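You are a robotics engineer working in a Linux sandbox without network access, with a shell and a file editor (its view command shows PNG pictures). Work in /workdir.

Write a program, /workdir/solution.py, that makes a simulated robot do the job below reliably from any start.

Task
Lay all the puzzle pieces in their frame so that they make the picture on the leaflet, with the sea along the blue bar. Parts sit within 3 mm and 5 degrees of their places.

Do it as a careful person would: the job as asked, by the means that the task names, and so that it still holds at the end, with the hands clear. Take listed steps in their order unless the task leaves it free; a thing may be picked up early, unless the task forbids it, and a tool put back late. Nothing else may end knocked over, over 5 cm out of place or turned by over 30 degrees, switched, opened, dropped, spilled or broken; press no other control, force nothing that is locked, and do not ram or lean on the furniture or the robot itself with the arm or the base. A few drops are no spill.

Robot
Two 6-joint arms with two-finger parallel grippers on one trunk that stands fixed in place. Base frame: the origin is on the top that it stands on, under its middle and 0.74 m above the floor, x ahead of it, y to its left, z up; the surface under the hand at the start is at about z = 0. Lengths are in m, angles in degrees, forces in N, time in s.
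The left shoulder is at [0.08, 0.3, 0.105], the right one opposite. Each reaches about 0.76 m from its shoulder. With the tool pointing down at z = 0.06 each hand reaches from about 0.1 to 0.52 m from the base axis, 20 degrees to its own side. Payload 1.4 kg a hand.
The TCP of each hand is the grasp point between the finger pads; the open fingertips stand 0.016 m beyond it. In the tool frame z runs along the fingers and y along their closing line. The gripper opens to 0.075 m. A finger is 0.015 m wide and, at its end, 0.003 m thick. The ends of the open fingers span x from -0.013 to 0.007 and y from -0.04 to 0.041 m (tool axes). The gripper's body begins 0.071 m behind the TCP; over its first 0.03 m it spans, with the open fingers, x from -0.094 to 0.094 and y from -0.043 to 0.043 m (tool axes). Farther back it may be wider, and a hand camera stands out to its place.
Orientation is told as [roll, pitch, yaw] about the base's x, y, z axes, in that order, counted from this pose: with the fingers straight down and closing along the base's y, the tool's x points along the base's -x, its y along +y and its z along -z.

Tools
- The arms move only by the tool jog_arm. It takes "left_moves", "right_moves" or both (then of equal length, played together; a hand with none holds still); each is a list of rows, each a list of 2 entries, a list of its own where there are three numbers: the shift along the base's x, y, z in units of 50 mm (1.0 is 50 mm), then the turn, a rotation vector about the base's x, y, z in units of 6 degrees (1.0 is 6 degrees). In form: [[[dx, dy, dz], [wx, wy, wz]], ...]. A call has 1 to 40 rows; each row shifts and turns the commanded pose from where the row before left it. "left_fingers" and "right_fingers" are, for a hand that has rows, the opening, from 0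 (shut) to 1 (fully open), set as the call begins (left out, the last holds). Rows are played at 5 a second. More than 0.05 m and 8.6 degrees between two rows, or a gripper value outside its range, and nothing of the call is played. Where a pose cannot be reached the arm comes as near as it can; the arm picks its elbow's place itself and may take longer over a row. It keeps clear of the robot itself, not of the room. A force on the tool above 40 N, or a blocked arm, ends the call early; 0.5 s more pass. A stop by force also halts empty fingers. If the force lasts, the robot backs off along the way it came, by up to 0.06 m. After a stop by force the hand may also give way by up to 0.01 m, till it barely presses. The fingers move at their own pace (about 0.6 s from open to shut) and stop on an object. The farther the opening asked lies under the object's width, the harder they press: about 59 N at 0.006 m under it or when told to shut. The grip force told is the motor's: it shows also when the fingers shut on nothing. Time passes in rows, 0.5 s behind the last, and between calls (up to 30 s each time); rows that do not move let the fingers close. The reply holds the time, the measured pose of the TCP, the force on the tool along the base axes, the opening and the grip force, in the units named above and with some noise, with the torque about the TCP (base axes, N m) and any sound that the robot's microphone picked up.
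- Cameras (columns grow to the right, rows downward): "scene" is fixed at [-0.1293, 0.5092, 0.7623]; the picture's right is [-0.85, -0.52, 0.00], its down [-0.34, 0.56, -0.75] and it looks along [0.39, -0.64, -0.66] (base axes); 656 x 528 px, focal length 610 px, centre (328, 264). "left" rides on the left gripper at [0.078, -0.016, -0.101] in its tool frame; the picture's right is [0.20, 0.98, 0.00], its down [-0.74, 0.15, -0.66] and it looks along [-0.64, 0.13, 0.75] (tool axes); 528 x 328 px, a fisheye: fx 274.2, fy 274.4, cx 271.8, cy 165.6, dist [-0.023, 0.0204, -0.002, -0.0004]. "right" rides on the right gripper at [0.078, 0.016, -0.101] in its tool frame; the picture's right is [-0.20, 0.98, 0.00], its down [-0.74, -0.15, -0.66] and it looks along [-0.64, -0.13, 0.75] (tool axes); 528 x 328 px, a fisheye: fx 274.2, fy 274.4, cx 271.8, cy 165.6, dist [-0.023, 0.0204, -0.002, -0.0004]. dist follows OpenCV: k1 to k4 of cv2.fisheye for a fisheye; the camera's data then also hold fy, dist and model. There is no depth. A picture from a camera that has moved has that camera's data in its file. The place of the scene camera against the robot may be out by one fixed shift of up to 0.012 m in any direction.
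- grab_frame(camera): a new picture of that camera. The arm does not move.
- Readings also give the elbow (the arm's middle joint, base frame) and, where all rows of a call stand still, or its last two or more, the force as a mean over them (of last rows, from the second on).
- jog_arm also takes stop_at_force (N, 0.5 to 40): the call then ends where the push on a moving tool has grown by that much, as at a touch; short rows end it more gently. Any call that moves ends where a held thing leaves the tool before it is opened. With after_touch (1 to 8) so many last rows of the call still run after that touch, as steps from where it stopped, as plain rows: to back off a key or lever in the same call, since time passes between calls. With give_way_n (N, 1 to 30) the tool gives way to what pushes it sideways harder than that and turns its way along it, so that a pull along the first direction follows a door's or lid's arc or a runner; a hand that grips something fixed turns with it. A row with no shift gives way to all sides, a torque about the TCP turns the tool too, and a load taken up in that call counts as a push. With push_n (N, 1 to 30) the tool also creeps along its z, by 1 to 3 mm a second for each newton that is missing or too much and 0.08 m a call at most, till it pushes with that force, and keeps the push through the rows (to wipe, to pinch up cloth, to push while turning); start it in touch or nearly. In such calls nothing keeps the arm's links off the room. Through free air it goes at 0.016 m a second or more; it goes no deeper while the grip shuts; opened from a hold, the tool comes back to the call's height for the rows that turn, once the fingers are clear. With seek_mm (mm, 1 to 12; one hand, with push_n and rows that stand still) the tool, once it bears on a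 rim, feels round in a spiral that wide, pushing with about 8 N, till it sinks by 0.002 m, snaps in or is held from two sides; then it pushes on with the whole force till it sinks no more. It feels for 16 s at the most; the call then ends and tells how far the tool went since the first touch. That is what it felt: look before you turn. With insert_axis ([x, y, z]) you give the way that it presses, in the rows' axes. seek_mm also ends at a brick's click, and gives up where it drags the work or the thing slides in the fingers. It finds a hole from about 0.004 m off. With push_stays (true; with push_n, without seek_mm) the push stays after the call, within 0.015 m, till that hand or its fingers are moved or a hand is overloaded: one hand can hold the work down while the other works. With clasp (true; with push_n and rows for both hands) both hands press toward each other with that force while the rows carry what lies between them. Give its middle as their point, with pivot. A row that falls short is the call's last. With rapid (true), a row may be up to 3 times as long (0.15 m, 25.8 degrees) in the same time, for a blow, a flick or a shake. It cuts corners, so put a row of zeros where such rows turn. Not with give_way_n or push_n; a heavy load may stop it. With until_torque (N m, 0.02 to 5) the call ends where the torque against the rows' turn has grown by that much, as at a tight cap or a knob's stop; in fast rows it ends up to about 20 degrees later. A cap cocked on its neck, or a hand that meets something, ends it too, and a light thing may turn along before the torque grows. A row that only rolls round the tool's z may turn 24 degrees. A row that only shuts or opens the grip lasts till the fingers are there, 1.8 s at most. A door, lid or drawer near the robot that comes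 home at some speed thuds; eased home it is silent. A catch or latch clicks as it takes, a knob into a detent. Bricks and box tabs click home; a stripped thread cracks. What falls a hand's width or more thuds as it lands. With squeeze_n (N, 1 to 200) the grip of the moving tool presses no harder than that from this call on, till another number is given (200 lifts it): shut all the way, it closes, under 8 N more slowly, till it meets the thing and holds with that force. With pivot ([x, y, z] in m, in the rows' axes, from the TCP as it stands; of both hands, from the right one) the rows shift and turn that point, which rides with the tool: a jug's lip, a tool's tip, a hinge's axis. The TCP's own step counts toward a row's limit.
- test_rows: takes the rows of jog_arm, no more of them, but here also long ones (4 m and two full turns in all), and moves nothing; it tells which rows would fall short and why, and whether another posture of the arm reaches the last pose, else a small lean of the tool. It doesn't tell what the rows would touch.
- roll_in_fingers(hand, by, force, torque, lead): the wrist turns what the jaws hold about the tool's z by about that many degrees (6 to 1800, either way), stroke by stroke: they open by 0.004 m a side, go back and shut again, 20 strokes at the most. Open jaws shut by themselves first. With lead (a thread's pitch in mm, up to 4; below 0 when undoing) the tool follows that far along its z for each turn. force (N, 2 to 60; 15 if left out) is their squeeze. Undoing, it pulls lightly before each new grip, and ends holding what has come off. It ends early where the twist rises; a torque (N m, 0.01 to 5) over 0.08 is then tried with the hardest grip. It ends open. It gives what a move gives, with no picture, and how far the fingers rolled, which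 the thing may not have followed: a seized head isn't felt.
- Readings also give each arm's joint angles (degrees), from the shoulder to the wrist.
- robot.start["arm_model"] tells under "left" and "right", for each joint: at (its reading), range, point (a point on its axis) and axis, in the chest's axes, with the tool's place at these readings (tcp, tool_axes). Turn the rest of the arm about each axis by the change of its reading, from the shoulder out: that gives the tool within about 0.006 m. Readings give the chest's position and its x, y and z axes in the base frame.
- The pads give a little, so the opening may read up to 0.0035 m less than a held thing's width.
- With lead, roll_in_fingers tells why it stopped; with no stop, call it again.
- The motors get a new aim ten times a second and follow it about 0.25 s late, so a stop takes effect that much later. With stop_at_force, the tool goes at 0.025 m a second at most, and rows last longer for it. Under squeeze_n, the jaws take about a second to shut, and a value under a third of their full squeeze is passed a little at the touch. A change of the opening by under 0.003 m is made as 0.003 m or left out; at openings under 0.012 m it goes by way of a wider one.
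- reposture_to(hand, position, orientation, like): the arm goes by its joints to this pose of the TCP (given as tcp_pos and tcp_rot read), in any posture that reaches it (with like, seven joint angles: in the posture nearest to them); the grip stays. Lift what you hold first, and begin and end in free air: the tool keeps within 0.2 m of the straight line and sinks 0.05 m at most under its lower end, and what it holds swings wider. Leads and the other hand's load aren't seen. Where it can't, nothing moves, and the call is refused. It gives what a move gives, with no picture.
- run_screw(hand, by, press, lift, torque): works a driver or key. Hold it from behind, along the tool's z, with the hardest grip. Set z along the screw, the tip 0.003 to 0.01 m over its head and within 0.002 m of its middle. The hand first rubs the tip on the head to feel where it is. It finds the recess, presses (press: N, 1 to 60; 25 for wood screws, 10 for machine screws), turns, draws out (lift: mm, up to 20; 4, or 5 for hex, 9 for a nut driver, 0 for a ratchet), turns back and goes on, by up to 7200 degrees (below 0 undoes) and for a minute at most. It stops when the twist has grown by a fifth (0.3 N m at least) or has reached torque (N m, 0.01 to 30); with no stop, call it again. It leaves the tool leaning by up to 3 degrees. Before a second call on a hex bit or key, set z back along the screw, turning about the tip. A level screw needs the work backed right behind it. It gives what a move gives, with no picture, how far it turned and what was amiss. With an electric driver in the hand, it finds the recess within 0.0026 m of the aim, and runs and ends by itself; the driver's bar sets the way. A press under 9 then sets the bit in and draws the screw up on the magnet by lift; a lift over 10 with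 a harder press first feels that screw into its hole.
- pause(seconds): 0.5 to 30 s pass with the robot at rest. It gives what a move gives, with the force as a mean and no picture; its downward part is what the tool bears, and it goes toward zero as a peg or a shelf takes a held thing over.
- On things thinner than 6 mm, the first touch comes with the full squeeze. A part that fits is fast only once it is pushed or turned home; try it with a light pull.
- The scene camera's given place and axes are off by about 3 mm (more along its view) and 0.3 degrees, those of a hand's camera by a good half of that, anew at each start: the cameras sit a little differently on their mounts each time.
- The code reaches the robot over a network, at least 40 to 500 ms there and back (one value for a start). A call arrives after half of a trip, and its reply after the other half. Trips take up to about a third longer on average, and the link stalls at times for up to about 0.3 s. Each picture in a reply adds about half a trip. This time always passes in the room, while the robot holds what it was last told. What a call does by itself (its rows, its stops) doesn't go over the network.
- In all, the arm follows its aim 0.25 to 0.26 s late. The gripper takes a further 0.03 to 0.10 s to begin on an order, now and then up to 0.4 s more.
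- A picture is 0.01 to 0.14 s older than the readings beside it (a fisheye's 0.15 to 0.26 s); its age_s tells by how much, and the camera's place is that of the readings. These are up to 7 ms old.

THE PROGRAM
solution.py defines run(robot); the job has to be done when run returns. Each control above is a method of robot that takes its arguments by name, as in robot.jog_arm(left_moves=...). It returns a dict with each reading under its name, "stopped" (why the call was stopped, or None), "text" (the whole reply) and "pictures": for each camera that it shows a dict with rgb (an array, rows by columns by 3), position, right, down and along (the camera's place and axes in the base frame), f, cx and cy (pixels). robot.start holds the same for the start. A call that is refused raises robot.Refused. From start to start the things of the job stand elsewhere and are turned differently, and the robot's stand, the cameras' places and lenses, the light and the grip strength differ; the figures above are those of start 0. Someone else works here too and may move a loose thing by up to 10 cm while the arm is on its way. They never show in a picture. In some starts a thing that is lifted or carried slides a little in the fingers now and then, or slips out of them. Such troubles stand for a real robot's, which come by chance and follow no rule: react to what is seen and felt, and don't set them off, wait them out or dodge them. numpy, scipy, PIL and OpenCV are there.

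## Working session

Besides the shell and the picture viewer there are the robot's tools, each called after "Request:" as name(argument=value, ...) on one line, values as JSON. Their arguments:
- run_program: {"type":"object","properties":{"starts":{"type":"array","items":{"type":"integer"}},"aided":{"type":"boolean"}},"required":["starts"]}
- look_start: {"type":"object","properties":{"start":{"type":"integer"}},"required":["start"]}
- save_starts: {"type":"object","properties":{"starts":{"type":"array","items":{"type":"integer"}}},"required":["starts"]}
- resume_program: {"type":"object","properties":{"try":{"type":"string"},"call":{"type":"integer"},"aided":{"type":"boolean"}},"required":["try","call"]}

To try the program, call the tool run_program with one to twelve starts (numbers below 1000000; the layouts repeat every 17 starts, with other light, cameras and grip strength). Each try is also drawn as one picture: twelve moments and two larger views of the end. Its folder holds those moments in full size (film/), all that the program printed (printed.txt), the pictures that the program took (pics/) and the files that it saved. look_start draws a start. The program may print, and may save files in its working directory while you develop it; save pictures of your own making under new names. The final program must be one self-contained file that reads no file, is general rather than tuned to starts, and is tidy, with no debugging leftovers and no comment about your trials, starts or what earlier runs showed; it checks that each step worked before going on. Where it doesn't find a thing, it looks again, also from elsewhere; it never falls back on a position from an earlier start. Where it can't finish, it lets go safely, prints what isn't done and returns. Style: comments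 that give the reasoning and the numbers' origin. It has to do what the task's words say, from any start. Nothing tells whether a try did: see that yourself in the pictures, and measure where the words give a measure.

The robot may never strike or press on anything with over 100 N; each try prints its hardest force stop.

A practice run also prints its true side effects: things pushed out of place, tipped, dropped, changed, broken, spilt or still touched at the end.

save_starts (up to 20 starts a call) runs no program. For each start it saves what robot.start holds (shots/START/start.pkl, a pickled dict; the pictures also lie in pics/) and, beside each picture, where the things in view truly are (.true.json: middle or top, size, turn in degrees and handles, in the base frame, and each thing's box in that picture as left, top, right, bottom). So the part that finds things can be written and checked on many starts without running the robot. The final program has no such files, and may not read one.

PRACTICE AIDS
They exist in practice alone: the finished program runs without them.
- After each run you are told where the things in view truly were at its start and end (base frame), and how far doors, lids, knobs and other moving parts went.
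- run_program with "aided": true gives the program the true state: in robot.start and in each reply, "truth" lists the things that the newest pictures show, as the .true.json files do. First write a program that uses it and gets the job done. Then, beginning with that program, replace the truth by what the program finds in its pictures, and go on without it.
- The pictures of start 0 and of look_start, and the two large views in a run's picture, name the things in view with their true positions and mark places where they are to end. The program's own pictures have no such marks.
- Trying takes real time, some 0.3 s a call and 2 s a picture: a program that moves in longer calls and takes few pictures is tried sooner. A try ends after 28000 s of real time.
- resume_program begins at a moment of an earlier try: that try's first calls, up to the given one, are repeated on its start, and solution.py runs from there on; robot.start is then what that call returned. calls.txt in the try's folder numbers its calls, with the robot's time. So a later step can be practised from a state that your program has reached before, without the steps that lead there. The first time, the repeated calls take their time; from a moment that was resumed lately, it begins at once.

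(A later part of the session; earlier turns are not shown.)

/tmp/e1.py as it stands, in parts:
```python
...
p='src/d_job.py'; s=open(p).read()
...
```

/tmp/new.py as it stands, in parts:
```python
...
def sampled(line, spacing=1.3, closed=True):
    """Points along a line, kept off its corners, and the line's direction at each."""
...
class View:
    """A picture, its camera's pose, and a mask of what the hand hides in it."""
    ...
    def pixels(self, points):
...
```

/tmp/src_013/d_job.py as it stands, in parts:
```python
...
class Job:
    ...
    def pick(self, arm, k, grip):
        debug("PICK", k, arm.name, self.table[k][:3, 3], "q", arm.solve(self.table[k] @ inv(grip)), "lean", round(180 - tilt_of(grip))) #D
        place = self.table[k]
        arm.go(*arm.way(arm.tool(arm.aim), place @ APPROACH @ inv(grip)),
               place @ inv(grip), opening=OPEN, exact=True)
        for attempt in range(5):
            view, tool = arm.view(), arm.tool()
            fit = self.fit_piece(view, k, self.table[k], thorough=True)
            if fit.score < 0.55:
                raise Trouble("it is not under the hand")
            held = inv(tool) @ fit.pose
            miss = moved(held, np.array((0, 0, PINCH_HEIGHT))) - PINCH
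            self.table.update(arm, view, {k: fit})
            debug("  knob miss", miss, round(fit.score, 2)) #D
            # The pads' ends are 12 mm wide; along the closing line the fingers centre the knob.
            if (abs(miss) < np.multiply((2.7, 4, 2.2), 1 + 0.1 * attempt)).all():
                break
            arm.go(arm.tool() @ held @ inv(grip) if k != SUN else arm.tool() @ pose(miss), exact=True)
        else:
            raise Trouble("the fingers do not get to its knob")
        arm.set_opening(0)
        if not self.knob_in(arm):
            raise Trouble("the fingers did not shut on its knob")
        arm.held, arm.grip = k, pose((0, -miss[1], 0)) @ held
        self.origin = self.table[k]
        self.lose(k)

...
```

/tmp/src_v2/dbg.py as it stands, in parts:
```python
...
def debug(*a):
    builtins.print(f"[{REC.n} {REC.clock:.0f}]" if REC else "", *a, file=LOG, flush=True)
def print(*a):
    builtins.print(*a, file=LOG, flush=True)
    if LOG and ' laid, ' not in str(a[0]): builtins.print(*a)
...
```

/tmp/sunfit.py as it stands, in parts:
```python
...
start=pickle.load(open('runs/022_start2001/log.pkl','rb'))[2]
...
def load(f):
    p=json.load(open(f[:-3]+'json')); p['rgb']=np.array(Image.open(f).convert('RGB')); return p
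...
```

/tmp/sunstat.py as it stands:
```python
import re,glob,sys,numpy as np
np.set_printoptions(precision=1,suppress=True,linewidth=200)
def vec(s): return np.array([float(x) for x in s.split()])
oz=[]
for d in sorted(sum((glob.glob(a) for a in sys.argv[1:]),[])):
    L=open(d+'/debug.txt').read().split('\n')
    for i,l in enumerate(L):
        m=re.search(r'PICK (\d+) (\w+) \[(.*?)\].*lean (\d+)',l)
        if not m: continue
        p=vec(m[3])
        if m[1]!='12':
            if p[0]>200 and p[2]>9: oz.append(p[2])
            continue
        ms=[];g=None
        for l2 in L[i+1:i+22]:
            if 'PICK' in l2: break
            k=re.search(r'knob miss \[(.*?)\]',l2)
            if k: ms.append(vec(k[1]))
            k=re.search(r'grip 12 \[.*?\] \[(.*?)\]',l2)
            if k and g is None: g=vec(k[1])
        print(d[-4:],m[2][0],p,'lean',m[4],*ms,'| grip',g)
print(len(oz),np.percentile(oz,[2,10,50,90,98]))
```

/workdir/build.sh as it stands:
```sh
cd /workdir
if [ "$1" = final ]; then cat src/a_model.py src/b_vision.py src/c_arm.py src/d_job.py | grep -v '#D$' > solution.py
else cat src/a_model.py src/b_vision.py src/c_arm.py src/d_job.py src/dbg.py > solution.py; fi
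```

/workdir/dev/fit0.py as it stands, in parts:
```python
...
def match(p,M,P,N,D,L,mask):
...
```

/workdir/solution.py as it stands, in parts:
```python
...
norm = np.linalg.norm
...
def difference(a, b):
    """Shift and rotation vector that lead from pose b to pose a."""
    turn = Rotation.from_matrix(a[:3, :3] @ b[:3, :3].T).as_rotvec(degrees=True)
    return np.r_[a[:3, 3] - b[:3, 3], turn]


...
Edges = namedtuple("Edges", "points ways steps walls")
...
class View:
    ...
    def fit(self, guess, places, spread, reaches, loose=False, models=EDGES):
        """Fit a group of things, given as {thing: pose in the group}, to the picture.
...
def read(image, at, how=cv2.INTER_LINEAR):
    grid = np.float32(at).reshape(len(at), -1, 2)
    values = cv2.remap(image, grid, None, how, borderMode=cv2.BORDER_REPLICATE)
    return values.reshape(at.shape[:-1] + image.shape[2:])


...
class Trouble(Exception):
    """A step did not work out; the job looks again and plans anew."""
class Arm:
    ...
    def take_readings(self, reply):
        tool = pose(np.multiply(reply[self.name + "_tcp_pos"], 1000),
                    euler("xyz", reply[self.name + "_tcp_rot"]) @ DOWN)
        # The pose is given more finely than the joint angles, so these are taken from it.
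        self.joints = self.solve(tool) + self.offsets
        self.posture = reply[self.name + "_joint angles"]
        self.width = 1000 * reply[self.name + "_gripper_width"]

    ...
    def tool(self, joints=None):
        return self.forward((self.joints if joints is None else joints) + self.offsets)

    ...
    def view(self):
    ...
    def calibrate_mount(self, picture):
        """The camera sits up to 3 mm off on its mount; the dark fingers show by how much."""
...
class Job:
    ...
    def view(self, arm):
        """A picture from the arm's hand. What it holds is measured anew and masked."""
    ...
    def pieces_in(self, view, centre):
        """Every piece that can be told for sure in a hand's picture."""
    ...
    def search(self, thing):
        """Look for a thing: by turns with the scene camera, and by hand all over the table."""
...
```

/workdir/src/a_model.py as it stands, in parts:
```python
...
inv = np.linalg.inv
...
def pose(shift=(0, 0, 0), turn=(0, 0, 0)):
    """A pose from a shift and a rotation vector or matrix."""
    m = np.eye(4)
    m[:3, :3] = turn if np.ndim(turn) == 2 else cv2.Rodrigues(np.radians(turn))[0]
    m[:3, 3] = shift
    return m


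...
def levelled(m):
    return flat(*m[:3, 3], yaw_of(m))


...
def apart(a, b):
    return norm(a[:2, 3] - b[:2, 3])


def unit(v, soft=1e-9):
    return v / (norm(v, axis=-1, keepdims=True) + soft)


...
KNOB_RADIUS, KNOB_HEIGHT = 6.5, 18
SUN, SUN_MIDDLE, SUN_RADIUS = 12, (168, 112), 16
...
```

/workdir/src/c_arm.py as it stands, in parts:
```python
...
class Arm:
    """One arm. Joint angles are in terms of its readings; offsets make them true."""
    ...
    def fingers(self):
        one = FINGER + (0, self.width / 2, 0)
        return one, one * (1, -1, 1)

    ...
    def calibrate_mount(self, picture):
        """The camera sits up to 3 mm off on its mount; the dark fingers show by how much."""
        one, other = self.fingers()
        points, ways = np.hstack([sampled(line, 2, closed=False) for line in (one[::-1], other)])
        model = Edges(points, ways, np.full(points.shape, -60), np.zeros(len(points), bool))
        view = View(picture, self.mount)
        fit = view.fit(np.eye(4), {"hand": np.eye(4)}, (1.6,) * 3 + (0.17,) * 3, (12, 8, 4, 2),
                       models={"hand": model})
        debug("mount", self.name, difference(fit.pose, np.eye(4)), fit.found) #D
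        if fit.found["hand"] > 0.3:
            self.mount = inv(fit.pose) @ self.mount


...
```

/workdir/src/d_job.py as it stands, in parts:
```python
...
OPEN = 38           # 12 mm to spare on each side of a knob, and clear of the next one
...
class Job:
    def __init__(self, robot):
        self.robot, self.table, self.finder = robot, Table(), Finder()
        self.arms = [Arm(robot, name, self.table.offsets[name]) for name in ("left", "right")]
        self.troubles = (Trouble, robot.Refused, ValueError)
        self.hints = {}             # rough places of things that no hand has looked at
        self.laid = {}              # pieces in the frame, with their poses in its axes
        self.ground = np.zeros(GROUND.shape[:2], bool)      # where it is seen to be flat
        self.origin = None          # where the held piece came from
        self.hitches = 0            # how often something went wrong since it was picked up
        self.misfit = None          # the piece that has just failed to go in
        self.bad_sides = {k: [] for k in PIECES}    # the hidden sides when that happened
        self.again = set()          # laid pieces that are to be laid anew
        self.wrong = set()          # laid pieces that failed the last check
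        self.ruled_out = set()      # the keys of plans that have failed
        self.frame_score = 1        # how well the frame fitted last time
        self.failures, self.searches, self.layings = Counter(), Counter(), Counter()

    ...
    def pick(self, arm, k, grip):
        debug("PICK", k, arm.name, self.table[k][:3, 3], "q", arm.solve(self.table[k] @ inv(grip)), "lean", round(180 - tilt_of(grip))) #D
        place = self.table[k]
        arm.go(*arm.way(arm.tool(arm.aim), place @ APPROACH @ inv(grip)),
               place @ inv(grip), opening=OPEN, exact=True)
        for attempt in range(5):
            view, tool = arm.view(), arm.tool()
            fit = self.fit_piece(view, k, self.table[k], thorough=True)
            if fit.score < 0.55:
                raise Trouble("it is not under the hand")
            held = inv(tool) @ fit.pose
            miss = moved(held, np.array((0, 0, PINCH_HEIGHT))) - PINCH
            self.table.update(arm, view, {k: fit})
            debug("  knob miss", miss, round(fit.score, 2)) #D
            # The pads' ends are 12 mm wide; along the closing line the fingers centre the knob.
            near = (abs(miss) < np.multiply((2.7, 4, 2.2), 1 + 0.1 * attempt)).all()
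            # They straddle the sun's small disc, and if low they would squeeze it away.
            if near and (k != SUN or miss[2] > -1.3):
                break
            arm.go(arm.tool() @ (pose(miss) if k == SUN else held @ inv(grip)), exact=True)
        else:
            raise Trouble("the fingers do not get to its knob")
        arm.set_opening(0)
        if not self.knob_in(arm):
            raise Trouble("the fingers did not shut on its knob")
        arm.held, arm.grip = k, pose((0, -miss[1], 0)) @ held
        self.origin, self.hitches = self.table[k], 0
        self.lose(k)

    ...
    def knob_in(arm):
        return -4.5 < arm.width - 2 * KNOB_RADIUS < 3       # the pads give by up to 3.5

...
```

```bash
cd /workdir && sed -n 82,96p src/a_model.py && cat > /tmp/sun3.py <<'E'
import sys,re,glob,pickle,numpy as np
sys.path.insert(0,'/workdir')
import solution as S
from multiprocessing import Pool
np.set_printoptions(precision=2,suppress=True,linewidth=200)
def vec(s): return np.array([float(x) for x in s.split()])
class R: Refused=Exception
def one(d):
    L=open(d+'/debug.txt').read().split('\n'); want={}
    for l in L:
        m=re.match(r'\[(\d+) \d+\] +look (.*) off \[(.*?)\]',l)
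        if m and '12:' in m[2] and m[2].count(':')>1: want[int(m[1])]=vec(m[3])
    want=dict(list(want.items())[-3:]); out=[]
    with open(d+'/log.pkl','rb') as f:
        r=R(); r.start=pickle.load(f)[2]; job=S.Job(r)
        for a in job.arms: a.calibrate_mount(r.start['pictures'][a.name])
        last=r.start
        for n in range(1,max(want,default=0)+1):
            name,k,o=pickle.load(f)
            if 'left_tcp_pos' in o: last=o
            if n in want and name=='grab_frame':
                a=job.arms[k['camera']=='right']; a.offsets[:]=want[n]; a.take_readings(last)
                r.grab_frame=lambda camera:o; v=a.view(); fits=job.pieces_in(v,a.tool()[:2,3])
                if 12 not in fits: continue
                s=fits[12]
                for _ in range(6): s=v.fit(S.levelled(s.pose),{12:np.eye(4)},(20,20,20,.5,.5,.01),(2,2))
                near=[ft.pose[2,3] for j,ft in fits.items() if j!=12 and S.apart(ft.pose,s.pose)<140 and ft.pose[2,3]<22]
                if near and S.apart(s.pose,v.camera)<150: out.append(100*(np.median(near)-s.pose[2,3])/(v.camera[2,3]-12))
    return out
if __name__=='__main__':
    ds=sorted(glob.glob('runs/01[89]_start*')+glob.glob('runs/022*'))
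    with Pool(4) as p: z=sum(p.map(one,ds),[])
    print('loose sun, range too long by %',len(z),np.percentile(z,[5,25,50,75,95]))
    ys={True:[],False:[]}
    for d in ds:
        side=0
        for l in open(d+'/debug.txt'):
            m=re.search(r'PICK \d+ (\w+)',l)
            if m: side=1 if m[1]=='left' else -1
            m=re.search(r'grip (\d+) \[.*?\] \[(.*?)\]',l)
            if m: ys[m[1]=='12'].append(vec(m[2])*(1,side,1))
    for k in ys: print('held','sun' if k else 'others',len(ys[k]),np.median(ys[k],0),np.std(ys[k],0))
E
OMP_NUM_THREADS=1 timeout 560 python3 /tmp/sun3.py; for d in runs/019_start200[0-5] runs/022_start2018; do awk '/LAY 12/{f=1} f&&/try|IN after|laid\? 12|BLOCKED/{print} /piece 12/{f=0}' $d/debug.txt | tail -4 | cut -c1-150; echo; done
```

```text
# ---------------------------------------------------------------- the puzzle
# Sizes and colours are measured in close pictures of the puzzle and its leaflet.
# The print is 224 x 168 with its origin at the lower left. Pieces 0 to 11 run
# row by row from there, 12 is the round sun. A piece's pose is that of its top
# face under the knob; the frame's is that of the middle of the finished picture.

PITCH, THICKNESS, GAP = 56, 6, 1.2
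KNOB_RADIUS, KNOB_HEIGHT = 6.5, 18
SUN, SUN_MIDDLE, SUN_RADIUS = 12, (168, 112), 16
PIECES = range(13)
FRAME, FRAME_TOP = 13, 14
FRAME_INNER, FRAME_OUTER = (-112.7, -84.7, 112.7, 84.7), (-126.9, -101.8, 126.9, 98.9)
BLUE_BAR = (-112.7, -101.8, 112.7, -84.7)
WOOD, BAR_BLUE, SIDE_BROWN = (175, 128, 78), (60, 115, 200), (60, 50, 40)

loose sun, range too long by % 15 [-0.36  0.15  0.45  0.7   1.87]
held sun 154 [ 1.26  0.4  20.88] [2.41 0.16 1.27]
held others 1813 [ 1.3   0.23 20.47] [1.91 0.17 1.19]
[430 915]   try 1 height 11.8 top 12.2 miss 0.85 spare 0.05 room 0.88 tilt 0.4 [-0.71  0.87 11.82  1.46 -0.23 49.15]
[432 920]   try 2 height 11.4 top 11.8 miss 0.42 spare 0.76 room 0.88 tilt 0.4 [ 0.36  1.24 11.38  1.59 -0.51 49.16]
[434 923]   IN after 3 height 4.1 top 4.2 [ 1.1  -0.48  4.12  0.3  -0.23 49.19]
[437 927]   laid? 12 [ 0.61 -0.97  0.  ] [ 0.79  1.    1.   -3.49 -3.44]

[413 810]   try 7 height 8.8 top 9.1 miss 1.08 spare 0.23 room 0.67 tilt 0.8 [-0.07 -0.23  8.8   0.94  0.82 19.35]
[415 815]   try 8 height 8.8 top 9.2 miss 0.32 spare 0.18 room 0.65 tilt 0.8 [-0.65  0.94  8.76  1.25  0.94 19.34]
[417 817]   IN after 9 height 3.5 top 3.6 [-0.05 -0.53  3.45  0.07  0.66 19.34]
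[420 821]   laid? 12 [-0.77 -0.8  -0.  ] [ 0.86  1.    0.83 -4.46 -4.38]

[331 709]   try 1 height 11.3 top 11.6 miss 0.74 spare 0.18 room 0.88 tilt 0.2 [  1.66   0.74  11.3   -1.33  -1.38 179.76]
[333 714]   try 2 height 11.7 top 12.0 miss 0.27 spare 0.41 room 0.88 tilt 0.3 [  1.27   1.1   11.66  -1.11  -1.48 179.74]
[335 716]   IN after 3 height 4.6 top 4.6 [ -0.01  -0.7    4.56   0.26   0.18 179.76]
[338 721]   laid? 12 [ 0.41 -0.76 -0.  ] [ 0.9   1.    0.92 -3.85 -3.76]

[496 1006]   try 6 height 8.9 top 9.2 miss 0.53 spare 0.42 room 0.95 tilt 0.1 [  0.01   0.88   8.94   0.19  -0.91 109.35]
[498 1008]   try 7 height 6.1 top 6.1 miss 1.07 spare 0.27 room 0.97 tilt 0.5 [  0.44  -0.72   6.06   0.21   0.27 109.33]
[500 1011]   IN after 8 height 4.7 top 4.9 [ -0.03  -0.68   4.72   0.18   0.59 109.33]
[503 1016]   laid? 12 [-0.28  0.15 -0.  ] [ 0.79  1.    1.   -2.98 -2.93]

[354 653]   try 3 height 10.5 top 10.7 miss 1.68 spare -0.04 room 0.92 tilt 0.1 [ 0.19 -0.44 10.48  0.82 -0.62 50.5 ]
[356 658]   try 4 height 10.6 top 11.0 miss 0.37 spare 0.22 room 0.92 tilt 0.1 [-0.15  1.55 10.58  1.31 -0.7  50.5 ]
[358 660]   IN after 5 height 4.4 top 4.5 [-0.17 -0.36  4.41  0.13 -0.15 50.52]
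[361 664]   laid? 12 [-0.66 -1.27  0.  ] [ 0.76  1.    1.   -2.63 -2.59]

[453 858]   try 1 height 9.3 top 9.6 miss 0.48 spare 0.72 room 0.91 tilt 0.5 [ 0.04  0.83  9.27  1.35 -0.41 50.23]
[455 860]   try 2 height 5.1 top 5.3 miss 0.26 spare 0.82 room 0.90 tilt 0.7 [ 0.3  -0.25  5.12  0.71  0.03 50.23]
[457 862]   IN after 3 height 3.7 top 3.9 [ 0.44 -0.59  3.71  0.55  0.3  50.23]
[460 866]   laid? 12 [ 0.62 -0.59  0.  ] [ 0.76  1.    1.   -2.86 -2.78]

[515 1082]   try 2 height 10.0 top 10.3 miss 0.76 spare -0.20 room 0.66 tilt 0.3 [  -1.02    0.99   10.02   -0.63    1.26 -140.15]
[517 1087]   try 3 height 10.1 top 10.3 miss 0.23 spare 0.33 room 0.65 tilt 0.3 [  -0.48    1.16   10.06   -0.39    1.06 -140.15]
[519 1090]   IN after 4 height 3.7 top 3.8 [   0.2    -0.6     3.67   -0.39   -0.38 -140.16]
[522 1094]   laid? 12 [-0.63  0.08  0.  ] [ 0.76  1.    0.97 -1.9  -1.83]
```

```bash
cd /workdir && python3 - <<'E'
def sub(f,a,b):
    s=open(f).read(); assert s.count(a)==1,(f,a,s.count(a)); open(f,'w').write(s.replace(a,b))
f='src/d_job.py'
sub(f,'''               place @ inv(grip), opening=OPEN, exact=True)
        for attempt in range(5):
''','''               place @ inv(grip), opening=OPEN, exact=True)
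        # The fingers straddle the sun's small disc and, if low, shut on its rim. A pixel of
        # its width is 2.5 mm of distance, so it is taken to be nearer, more so after such a grip.
        margin = (1.8 + 2.5 * min(self.rim_grips[arm], 2)) * (k == SUN)
        for attempt in range(5):
''')
sub(f,'''            held = inv(tool) @ fit.pose
''','''            held = inv(tool) @ pose(margin * unit((view.camera - fit.pose)[:3, 3])) @ fit.pose
''')
sub(f,'''            near = (abs(miss) < np.multiply((2.7, 4, 2.2), 1 + 0.1 * attempt)).all()
            # They straddle the sun's small disc, and if low they would squeeze it away.
            if near and (k != SUN or miss[2] > -1.3):
''','''            if (abs(miss) < np.multiply((2.7, 4, 2.2), 1 + 0.1 * attempt)).all():
''')
sub(f,'''        if not self.knob_in(arm):
            raise Trouble("the fingers did not shut on its knob")
''','''        if not self.knob_in(arm):
            self.rim_grips[arm] += k == SUN and arm.width > 2 * KNOB_RADIUS
            raise Trouble("the fingers did not shut on its knob")
''')
sub(f,'''        self.failures, self.searches, self.layings = ''','''        self.rim_grips = Counter()  # how often each arm has caught the sun by its rim
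        self.failures, self.searches, self.layings = ''')
E
grep -n "def unit" -A4 src/a_model.py; grep -n "def pose" -A10 src/a_model.py; bash build.sh && python3 -m py_compile solution.py && echo ok
```

```text
74:def unit(v, soft=1e-9):
75-    return v / (norm(v, axis=-1, keepdims=True) + soft)
76-
77-
78-def with_z(points, z=0):
28:def pose(shift=(0, 0, 0), turn=(0, 0, 0)):
29-    """A pose from a shift and a rotation vector or matrix."""
30-    m = np.eye(4)
31-    m[:3, :3] = turn if np.ndim(turn) == 2 else cv2.Rodrigues(np.radians(turn))[0]
32-    m[:3, 3] = shift
33-    return m
34-
35-
36-def flat(x, y, z, yaw):
37-    return pose((x, y, z), (0, 0, yaw))
38-
ok
```

Request:
run_program(starts=[2024,2028,2014,2023])

```text
start 2024: the program ran to its end; ended at 864 s after 435 calls; force stops 0; side effects: none; picture: runs/025_start2024/film.png
truly, at the start (base frame, m): puzzle frame middle [0.316, 0.15, 0.007], turned -90.0 degrees; puzzle piece middle [0.123, 0.464, 0.012], turned 94.0 degrees; puzzle piece middle [0.457, -0.117, 0.018], turned 78.0 degrees; puzzle piece middle [0.274, 0.499, 0.018], turned 165.0 degrees; puzzle piece middle [0.382, -0.201, 0.018], turned -170.0 degrees; puzzle piece middle [0.371, -0.053, 0.018], turned -4.0 degrees; puzzle piece middle [0.273, -0.062, 0.018], turned 1.0 degrees; puzzle piece middle [0.473, 0.451, 0.018], turned -156.0 degrees; puzzle piece middle [0.365, 0.349, 0.018], turned -4.0 degrees; puzzle piece middle [0.366, 0.446, 0.018], turned -6.0 degrees; puzzle piece middle [0.293, -0.244, 0.018], turned 1.0 degrees; puzzle piece middle [0.125, -0.134, 0.012], turned -140.0 degrees; puzzle piece middle [0.262, 0.349, 0.018], turned 0.0 degrees; round sun piece middle [0.425, 0.554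, 0.018], turned 35.0 degrees; second puzzle tray middle [0.363, -0.15, 0.006], turned -91.0 degrees; first puzzle tray middle [0.366, 0.446, 0.006], turned -90.0 degrees
truly, at the end (base frame, m): puzzle frame middle [0.316, 0.15, 0.007], turned -90.0 degrees; puzzle piece middle [0.268, 0.234, 0.02], turned -90.0 degrees; puzzle piece middle [0.261, 0.185, 0.02], turned -90.0 degrees; puzzle piece middle [0.267, 0.128, 0.02], turned -90.0 degrees; puzzle piece middle [0.261, 0.072, 0.02], turned -90.0 degrees; puzzle piece middle [0.323, 0.229, 0.02], turned -90.0 degrees; puzzle piece middle [0.311, 0.173, 0.02], turned -91.0 degrees; puzzle piece middle [0.323, 0.117, 0.02], turned -90.0 degrees; puzzle piece middle [0.311, 0.067, 0.02], turned -90.0 degrees; puzzle piece middle [0.373, 0.234, 0.02], turned -90.0 degrees; puzzle piece middle [0.367, 0.185, 0.02], turned -90.0 degrees; puzzle piece middle [0.373, 0.13, 0.02], turned -90.0 degrees; puzzle piece middle [0.366, 0.073, 0.02], turned -90.0 degrees; round sun piece middle [0.345, 0.095, 0.02], turned 115.0 degrees; first puzzle tray middle [0.366, 0.446, 0.006], turned -90.0 degrees; box of coloured card middle [-0.005, -0.68, 0.029], turned -180.0 degrees
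the puzzle is laid
real 989 cpu 54 calls 435 clock 864.2

start 2028: the program ran to its end; ended at 840 s after 445 calls; force stops 0; side effects: none; picture: runs/025_start2028/film.png
truly, at the start (base frame, m): puzzle frame middle [0.316, -0.2, 0.007], turned -90.0 degrees; puzzle piece middle [0.287, 0.162, 0.018], turned -91.0 degrees; puzzle piece middle [0.438, -0.492, 0.018], turned 119.0 degrees; puzzle piece middle [0.153, 0.217, 0.012], turned 11.0 degrees; puzzle piece middle [0.365, -0.595, 0.018], turned -74.0 degrees; puzzle piece middle [0.353, -0.404, 0.018], turned -7.0 degrees; puzzle piece middle [0.254, -0.407, 0.018], turned -1.0 degrees; puzzle piece middle [0.451, 0.155, 0.018], turned 84.0 degrees; puzzle piece middle [0.356, -0.008, 0.018], turned -4.0 degrees; puzzle piece middle [0.356, 0.09, 0.018], turned -6.0 degrees; puzzle piece middle [0.228, -0.59, 0.018], turned -2.0 degrees; puzzle piece middle [0.235, -0.493, 0.018], turned -3.0 degrees; puzzle piece middle [0.252, -0.008, 0.018], turned 0.0 degrees; round sun piece middle [0.423, 0.08, 0.018], turned -39.0 degrees; second puzzle tray middle [0.339, -0.5, 0.006], turned -94.0 degrees; first puzzle tray middle [0.356, 0.09, 0.006], turned -90.0 degrees
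truly, at the end (base frame, m): puzzle frame middle [0.316, -0.2, 0.007], turned -90.0 degrees; puzzle piece middle [0.268, -0.117, 0.02], turned -90.0 degrees; puzzle piece middle [0.261, -0.166, 0.02], turned -90.0 degrees; puzzle piece middle [0.267, -0.222, 0.02], turned -90.0 degrees; puzzle piece middle [0.262, -0.278, 0.02], turned -90.0 degrees; puzzle piece middle [0.322, -0.122, 0.02], turned -89.0 degrees; puzzle piece middle [0.31, -0.178, 0.02], turned -90.0 degrees; puzzle piece middle [0.323, -0.234, 0.02], turned -90.0 degrees; puzzle piece middle [0.312, -0.284, 0.02], turned -90.0 degrees; puzzle piece middle [0.373, -0.116, 0.02], turned -90.0 degrees; puzzle piece middle [0.367, -0.166, 0.02], turned -90.0 degrees; puzzle piece middle [0.373, -0.221, 0.02], turned -90.0 degrees; puzzle piece middle [0.367, -0.278, 0.02], turned -90.0 degrees; round sun piece middle [0.345, -0.256, 0.02], turned -60.0 degrees; second puzzle tray middle [0.339, -0.5, 0.006], turned -94.0 degrees
piece 0: it does not lie right
the puzzle is laid
real 894 cpu 60 calls 445 clock 839.8

start 2014: the program ran to its end; ended at 825 s after 427 calls; force stops 0; side effects: none; picture: runs/025_start2014/film.png
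truly, at the start (base frame, m): puzzle frame middle [0.316, -0.2, 0.007], turned -90.0 degrees; puzzle piece middle [0.258, 0.189, 0.018], turned -1.0 degrees; puzzle piece middle [0.437, -0.474, 0.018], turned 31.0 degrees; puzzle piece middle [0.263, 0.084, 0.018], turned 175.0 degrees; puzzle piece middle [0.474, -0.591, 0.018], turned -94.0 degrees; puzzle piece middle [0.473, -0.216, 0.012], turned -11.0 degrees; puzzle piece middle [0.267, -0.41, 0.018], turned 4.0 degrees; puzzle piece middle [0.451, 0.119, 0.018], turned -114.0 degrees; puzzle piece middle [0.441, 0.012, 0.018], turned -144.0 degrees; puzzle piece middle [0.356, 0.09, 0.018], turned -6.0 degrees; puzzle piece middle [0.257, -0.595, 0.018], turned 3.0 degrees; puzzle piece middle [0.123, -0.463, 0.012], turned 139.0 degrees; puzzle piece middle [0.252, -0.008, 0.018], turned 0.0 degrees; round sun piece middle [0.32, 0.198, 0.018], turned -26.0 degrees; first puzzle tray middle [0.356, 0.09, 0.006], turned -90.0 degrees; second puzzle tray middle [0.36, -0.495, 0.006], turned -89.0 degrees
truly, at the end (base frame, m): puzzle frame middle [0.316, -0.2, 0.007], turned -90.0 degrees; puzzle piece middle [0.268, -0.117, 0.02], turned -90.0 degrees; puzzle piece middle [0.261, -0.165, 0.02], turned -90.0 degrees; puzzle piece middle [0.267, -0.223, 0.02], turned -90.0 degrees; puzzle piece middle [0.261, -0.279, 0.02], turned -90.0 degrees; puzzle piece middle [0.323, -0.122, 0.02], turned -90.0 degrees; puzzle piece middle [0.311, -0.178, 0.02], turned -90.0 degrees; puzzle piece middle [0.323, -0.234, 0.02], turned -90.0 degrees; puzzle piece middle [0.311, -0.284, 0.02], turned -90.0 degrees; puzzle piece middle [0.373, -0.116, 0.02], turned -90.0 degrees; puzzle piece middle [0.367, -0.166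, 0.02], turned -90.0 degrees; puzzle piece middle [0.372, -0.221, 0.02], turned -90.0 degrees; puzzle piece middle [0.366, -0.278, 0.02], turned -90.0 degrees; round sun piece middle [0.344, -0.256, 0.02], turned -68.0 degrees; second puzzle tray middle [0.36, -0.495, 0.006], turned -89.0 degrees
the puzzle is laid
real 916 cpu 79 calls 427 clock 825.3

start 2023: the program ran to its end; ended at 814 s after 447 calls; force stops 0; side effects: none; picture: runs/025_start2023/film.png
truly, at the start (base frame, m): puzzle frame middle [0.266, -0.25, 0.007], turned -90.0 degrees; puzzle piece middle [0.208, 0.139, 0.018], turned -1.0 degrees; puzzle piece middle [0.337, -0.542, 0.018], turned -133.0 degrees; puzzle piece middle [0.213, 0.034, 0.018], turned 175.0 degrees; puzzle piece middle [0.355, -0.644, 0.018], turned 99.0 degrees; puzzle piece middle [0.423, -0.232, 0.012], turned -96.0 degrees; puzzle piece middle [0.221, -0.53, 0.018], turned -46.0 degrees; puzzle piece middle [0.436, 0.021, 0.018], turned -45.0 degrees; puzzle piece middle [0.306, -0.058, 0.018], turned -4.0 degrees; puzzle piece middle [0.306, 0.04, 0.018], turned -6.0 degrees; puzzle piece middle [0.086, -0.651, 0.012], turned 93.0 degrees; puzzle piece middle [0.063, -0.462, 0.012], turned -176.0 degrees; puzzle piece middle [0.202, -0.058, 0.018], turned 0.0 degrees; round sun piece middle [0.314, 0.136, 0.018], turned 16.0 degrees; puzzle leaflet middle [0.586, -0.25, 0.133], turned -90.0 degrees; first puzzle tray middle [0.306, 0.04, 0.006], turned -90.0 degrees
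truly, at the end (base frame, m): puzzle frame middle [0.266, -0.25, 0.007], turned -90.0 degrees; puzzle piece middle [0.218, -0.166, 0.02], turned -90.0 degrees; puzzle piece middle [0.211, -0.215, 0.02], turned -90.0 degrees; puzzle piece middle [0.217, -0.272, 0.02], turned -90.0 degrees; puzzle piece middle [0.211, -0.328, 0.02], turned -90.0 degrees; puzzle piece middle [0.273, -0.172, 0.02], turned -90.0 degrees; puzzle piece middle [0.261, -0.228, 0.02], turned -90.0 degrees; puzzle piece middle [0.273, -0.283, 0.02], turned -90.0 degrees; puzzle piece middle [0.261, -0.334, 0.02], turned -90.0 degrees; puzzle piece middle [0.323, -0.167, 0.02], turned -90.0 degrees; puzzle piece middle [0.317, -0.215, 0.02], turned -90.0 degrees; puzzle piece middle [0.322, -0.271, 0.02], turned -90.0 degrees; puzzle piece middle [0.317, -0.328, 0.02], turned -90.0 degrees; round sun piece middle [0.295, -0.306, 0.02], turned 17.0 degrees; second puzzle tray middle [0.306, -0.54, 0.006], turned -90.0 degrees
the puzzle is laid
real 869 cpu 79 calls 447 clock 813.9
```

```bash
cd /workdir && bash build.sh final && awk 'length>100' solution.py | wc -l; python3 /tmp/sunstat.py 'runs/025_*' | cut -c1-200
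```

```text
0
2014 l [330.  197.1  12.5] lean 0 [ 2.  -1.3 -2.8] [-0.7  0.2  0.2] | grip [-0.3  0.2 22.8]
2014 r [253.5 -19.3  11.8] lean 0 [ 0.6  0.6 -1.1] | grip [ 0.8 -0.4 21.6]
2023 r [321.4 140.2  15.8] lean 20 [ 1.2 -2.5 -2.9] [-0.5 -1.1 -1.3] | grip [ 3.6 -0.3 21.1]
2024 l [408.  562.7  11.8] lean 0 [-2.4  1.8 -5.9] [ 0.   0.1 -1.2] | grip [-0.6  2.3 24.1]
2028 r [415.9  83.4  13.9] lean 14 [ 2.8 -1.6 -2.1] [ 0.2  1.9 -3.8] [-2.1 -2.2  3.4] [ 1.7  0.8 -2. ] | grip [-1.9 -0.4 22.5]
46 [10.2 12.1 13.8 17.8 19. ]
```

```bash
cd /workdir && python3 - <<'E'
import re,glob,numpy as np
np.set_printoptions(precision=1,suppress=True,linewidth=200)
def vec(s): return np.array([float(x) for x in s.split()])
rows=[]
for d in sorted(glob.glob('runs/01[3-9]_start*')+glob.glob('runs/02[25]*')):
    try: L=open(d+'/debug.txt').read().split('\n')
    except Exception: continue
    ys={'left':[],'right':[]}; mt={}
    for l in L:
        m=re.search(r'mount (\w+) (.*)',l)
        if m: mt[m[1]]=m[2]
        m=re.search(r'PICK \d+ (\w+)',l)
        if m: a=m[1]
        m=re.search(r'grip (\d+) \[.*?\] \[(.*?)\]',l)
        if m and m[1]!='12': ys[a].append(vec(m[2])[1])
    for a in ys:
        if ys[a]: rows.append((np.median(ys[a])*(1 if a=='left' else -1),d[5:],a,len(ys[a]),mt[a][:85]))
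rows.sort(key=lambda r:-abs(r[0]-.23))
print(len(rows))
for r in rows[:6]+rows[50:53]: print(round(r[0],2),*r[1:])
E
cat > /tmp/mount.py <<'E'
import sys; sys.path.insert(0,'/tmp')
from sunfit import *
r=R(); r.start=pickle.load(open('runs/025_start2024/log.pkl','rb'))[2]
ims=[]
for n in ('left','right'):
    a=S.Arm(r,n,np.zeros(6)); p=r.start['pictures'][n]; nominal=a.mount; a.calibrate_mount(p)
    im=cv2.resize(np.uint8(255*(p['rgb']/255.)**.7)[100:290,100:440],None,fx=2.3,fy=2.3,interpolation=cv2.INTER_CUBIC)
    for m,c in ((nominal,(0,255,0)),(a.mount,(255,0,0))):
        for f in a.fingers():
            for q in S.View(p,m).pixels(S.sampled(f,3,closed=False)[0]): cv2.circle(im,tuple(int(round(x)) for x in (q-(100,100)+.5)*2.3-.5),1,c,-1)
    ims.append(im)
Image.fromarray(np.hstack(ims)).save('/tmp/s.png')
E
python3 /tmp/mount.py
```

```text
85
1.71 025_start2024 left 79 [-2.5   0.1   0.17  0.06 -0.   -0.05] {'hand': np.float64(0.410958904109589)}
-0.02 019_start2008 left 70 [-0.64 -0.82  3.03  0.09  0.02 -0.06] {'hand': np.float64(0.684931506849315)}
0.47 022_start2018 right 77 [ 1.8  -1.52  0.92 -0.05 -0.04  0.09] {'hand': np.float64(0.8356164383561644)}
0.01 022_start2011 right 60 [-1.72 -0.64  1.33 -0.11  0.03  0.08] {'hand': np.float64(0.6506849315068494)}
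0.01 025_start2028 right 83 [-0.62 -0.86 -2.39 -0.07 -0.02  0.08] {'hand': np.float64(0.6506849315068494)}
0.02 019_start2011 right 72 [-1.72 -0.64  1.33 -0.11  0.03  0.08] {'hand': np.float64(0.6506849315068494)}
0.27 013_start102 right 136 [-1.18  1.01  2.51 -0.12  0.    0.09] {'hand': np.float64(0.8424657534246576)}
0.27 018_start1023 left 79 [ 0.51  0.8   0.61  0.13  0.03 -0.13] {'hand': np.float64(0.815068493150685)}
0.27 018_start1031 left 32 [-2.96  0.01  0.18  0.12 -0.   -0.08] {'hand': np.float64(0.8082191780821918)}
```

View /tmp/s.png

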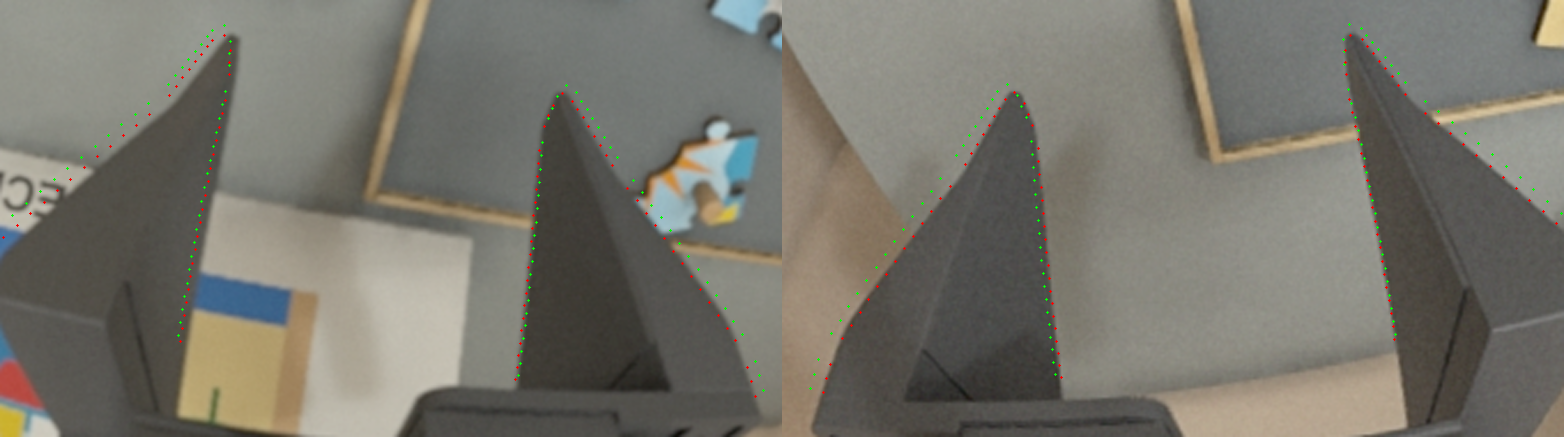

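```bash
cd /workdir && cp solution.py /tmp/old_sol.py && python3 - <<'E'
def sub(f,a,b):
    s=open(f).read(); assert s.count(a)==1,(f,a,s.count(a)); open(f,'w').write(s.replace(a,b))
sub('src/c_arm.py','''        fit = view.fit(np.eye(4), {"hand": np.eye(4)}, (1.6,) * 3 + (0.17,) * 3, (12, 8, 4, 2),
                       models={"hand": model})
''','''        # From a single guess the fit may settle on one finger alone.
        fit = max((view.fit(pose(shift), {"hand": np.eye(4)}, (1.6,) * 3 + (0.17,) * 3,
                            (12, 8, 4, 2), models={"hand": model})
                   for shift in product((0, 2, -2), repeat=3)), key=lambda fit: fit.score)
''')
E
bash build.sh final; cat > /tmp/mount2.py <<'E'
import sys; sys.path.insert(0,'/tmp')
from sunfit import *
import old_sol as O, time
from multiprocessing import Pool
def score(a,p,mount):
    one,other=a.fingers()
    pts,ways=np.hstack([S.sampled(l,2,closed=False) for l in (one[::-1],other)])
    m=S.Edges(pts,ways,np.full(pts.shape,-60),np.zeros(len(pts),bool))
    return S.View(p,mount).fit(np.eye(4),{'h':np.eye(4)},(.001,)*6,(2,),models={'h':m}).score
def one(f):
    n='left' if 'left' in f else 'right'; r=R(); r.start=start; p=load(f)
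    a=S.Arm(r,n,np.zeros(6)); nom=a.mount; t=time.process_time(); a.calibrate_mount(p); t=time.process_time()-t
    b=O.Arm(r,n,np.zeros(6)); b.calibrate_mount(p)
    return np.linalg.norm((a.mount-b.mount)[:3,3]),f[5:],S.difference(b.mount,nom)[:3],S.difference(a.mount,nom)[:3],round(score(a,p,b.mount),2),round(score(a,p,a.mount),2),round(t,1)
if __name__=='__main__':
    fs={(f.split('start')[1]):f for f in sorted(glob.glob('runs/0*_start*/pics/000_*t.png'))}
    with Pool(4) as p: rows=p.map(one,list(fs.values()))
    rows.sort(key=lambda r:-r[0]); print(len(rows),np.percentile([r[0] for r in rows],[50,90]))
    for r in rows[:7]: print(round(r[0],1),*r[1:])
    print('lowest new scores',sorted(r[5] for r in rows)[:6],'largest shift',max(np.linalg.norm(r[3]) for r in rows))
E
OMP_NUM_THREADS=1 timeout 560 python3 /tmp/mount2.py
```

```text
204 [0.2 0.4]
4.6 025_start2024/pics/000_left.png [1.9 0.2 0.5] [ 4.6 -1.5 -2.9] 0.36 0.81 0.2
4.5 016_start1013/pics/000_right.png [-0.7  1.9  0.1] [-3.1  2.5  3.8] 0.45 0.81 0.3
1.8 013_start122/pics/000_left.png [ 3.9 -0.7 -1.8] [ 4.5 -0.7 -3.5] 0.57 0.74 0.3
1.4 016_start1012/pics/000_right.png [ 2.9  2.8 -1.7] [ 3.3  2.9 -3. ] 0.65 0.77 0.3
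0.8 013_start122/pics/000_right.png [ 3.2  2.9 -1.6] [ 3.4  3.  -2.4] 0.75 0.79 0.3
0.7 016_start1021/pics/000_right.png [ 2.4  1.  -1.8] [ 2.7  1.  -2.5] 0.74 0.8 0.2
0.7 019_start2008/pics/000_right.png [ 1.4 -0.5 -1.1] [ 1.7 -0.6 -1.7] 0.81 0.86 0.3
lowest new scores [np.float64(0.66), np.float64(0.71), np.float64(0.72), np.float64(0.72), np.float64(0.73), np.float64(0.73)] largest shift 5.72210649716263
```

```bash
cd /workdir && sed -i 's/The camera sits up to 3 mm off on its mount/The camera sits up to 6 mm off on its mount/' src/c_arm.py && bash build.sh final && python3 -m py_compile solution.py && cp solution.py /tmp/final_v4.py && md5sum solution.py && diff /tmp/final_v3.py solution.py; grep -c -E "debug|#D|pickle|open\(" solution.py; awk 'length>100' solution.py | wc -l
cat > /tmp/notes_v4.txt <<'E'
v4 = v2 + relax before set-down release + sun margin + multi-start mount calibration. Copy: /tmp/final_v4.py
v3 (runs/023, 2024-2035) 12/12. v4 batch: 2036-2047
E
```

```text
9c3017622983bdc65eca3e2d54c36519  solution.py
832c832
<         """The camera sits up to 3 mm off on its mount; the dark fingers show by how much."""
---
>         """The camera sits up to 6 mm off on its mount; the dark fingers show by how much."""
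837,838c837,840
<         fit = view.fit(np.eye(4), {"hand": np.eye(4)}, (1.6,) * 3 + (0.17,) * 3, (12, 8, 4, 2),
<                        models={"hand": model})
---
>         # From a single guess the fit may settle on one finger alone.
>         fit = max((view.fit(pose(shift), {"hand": np.eye(4)}, (1.6,) * 3 + (0.17,) * 3,
>                             (12, 8, 4, 2), models={"hand": model})
>                    for shift in product((0, 2, -2), repeat=3)), key=lambda fit: fit.score)
1007a1010
>         self.rim_grips = Counter()  # how often each arm has caught the sun by its rim
1349a1353,1355
>         # The fingers straddle the sun's small disc and, if low, shut on its rim. A pixel of
>         # its width is 2.5 mm of distance, so it is taken to be nearer, more so after such a grip.
>         margin = (1.8 + 2.5 * min(self.rim_grips[arm], 2)) * (k == SUN)
1355c1361
<             held = inv(tool) @ fit.pose
---
>             held = inv(tool) @ pose(margin * unit((view.camera - fit.pose)[:3, 3])) @ fit.pose
1359,1361c1365
<             near = (abs(miss) < np.multiply((2.7, 4, 2.2), 1 + 0.1 * attempt)).all()
<             # They straddle the sun's small disc, and if low they would squeeze it away.
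<             if near and (k != SUN or miss[2] > -1.3):
---
>             if (abs(miss) < np.multiply((2.7, 4, 2.2), 1 + 0.1 * attempt)).all():
1367a1372
>             self.rim_grips[arm] += k == SUN and arm.width > 2 * KNOB_RADIUS
0
0
```

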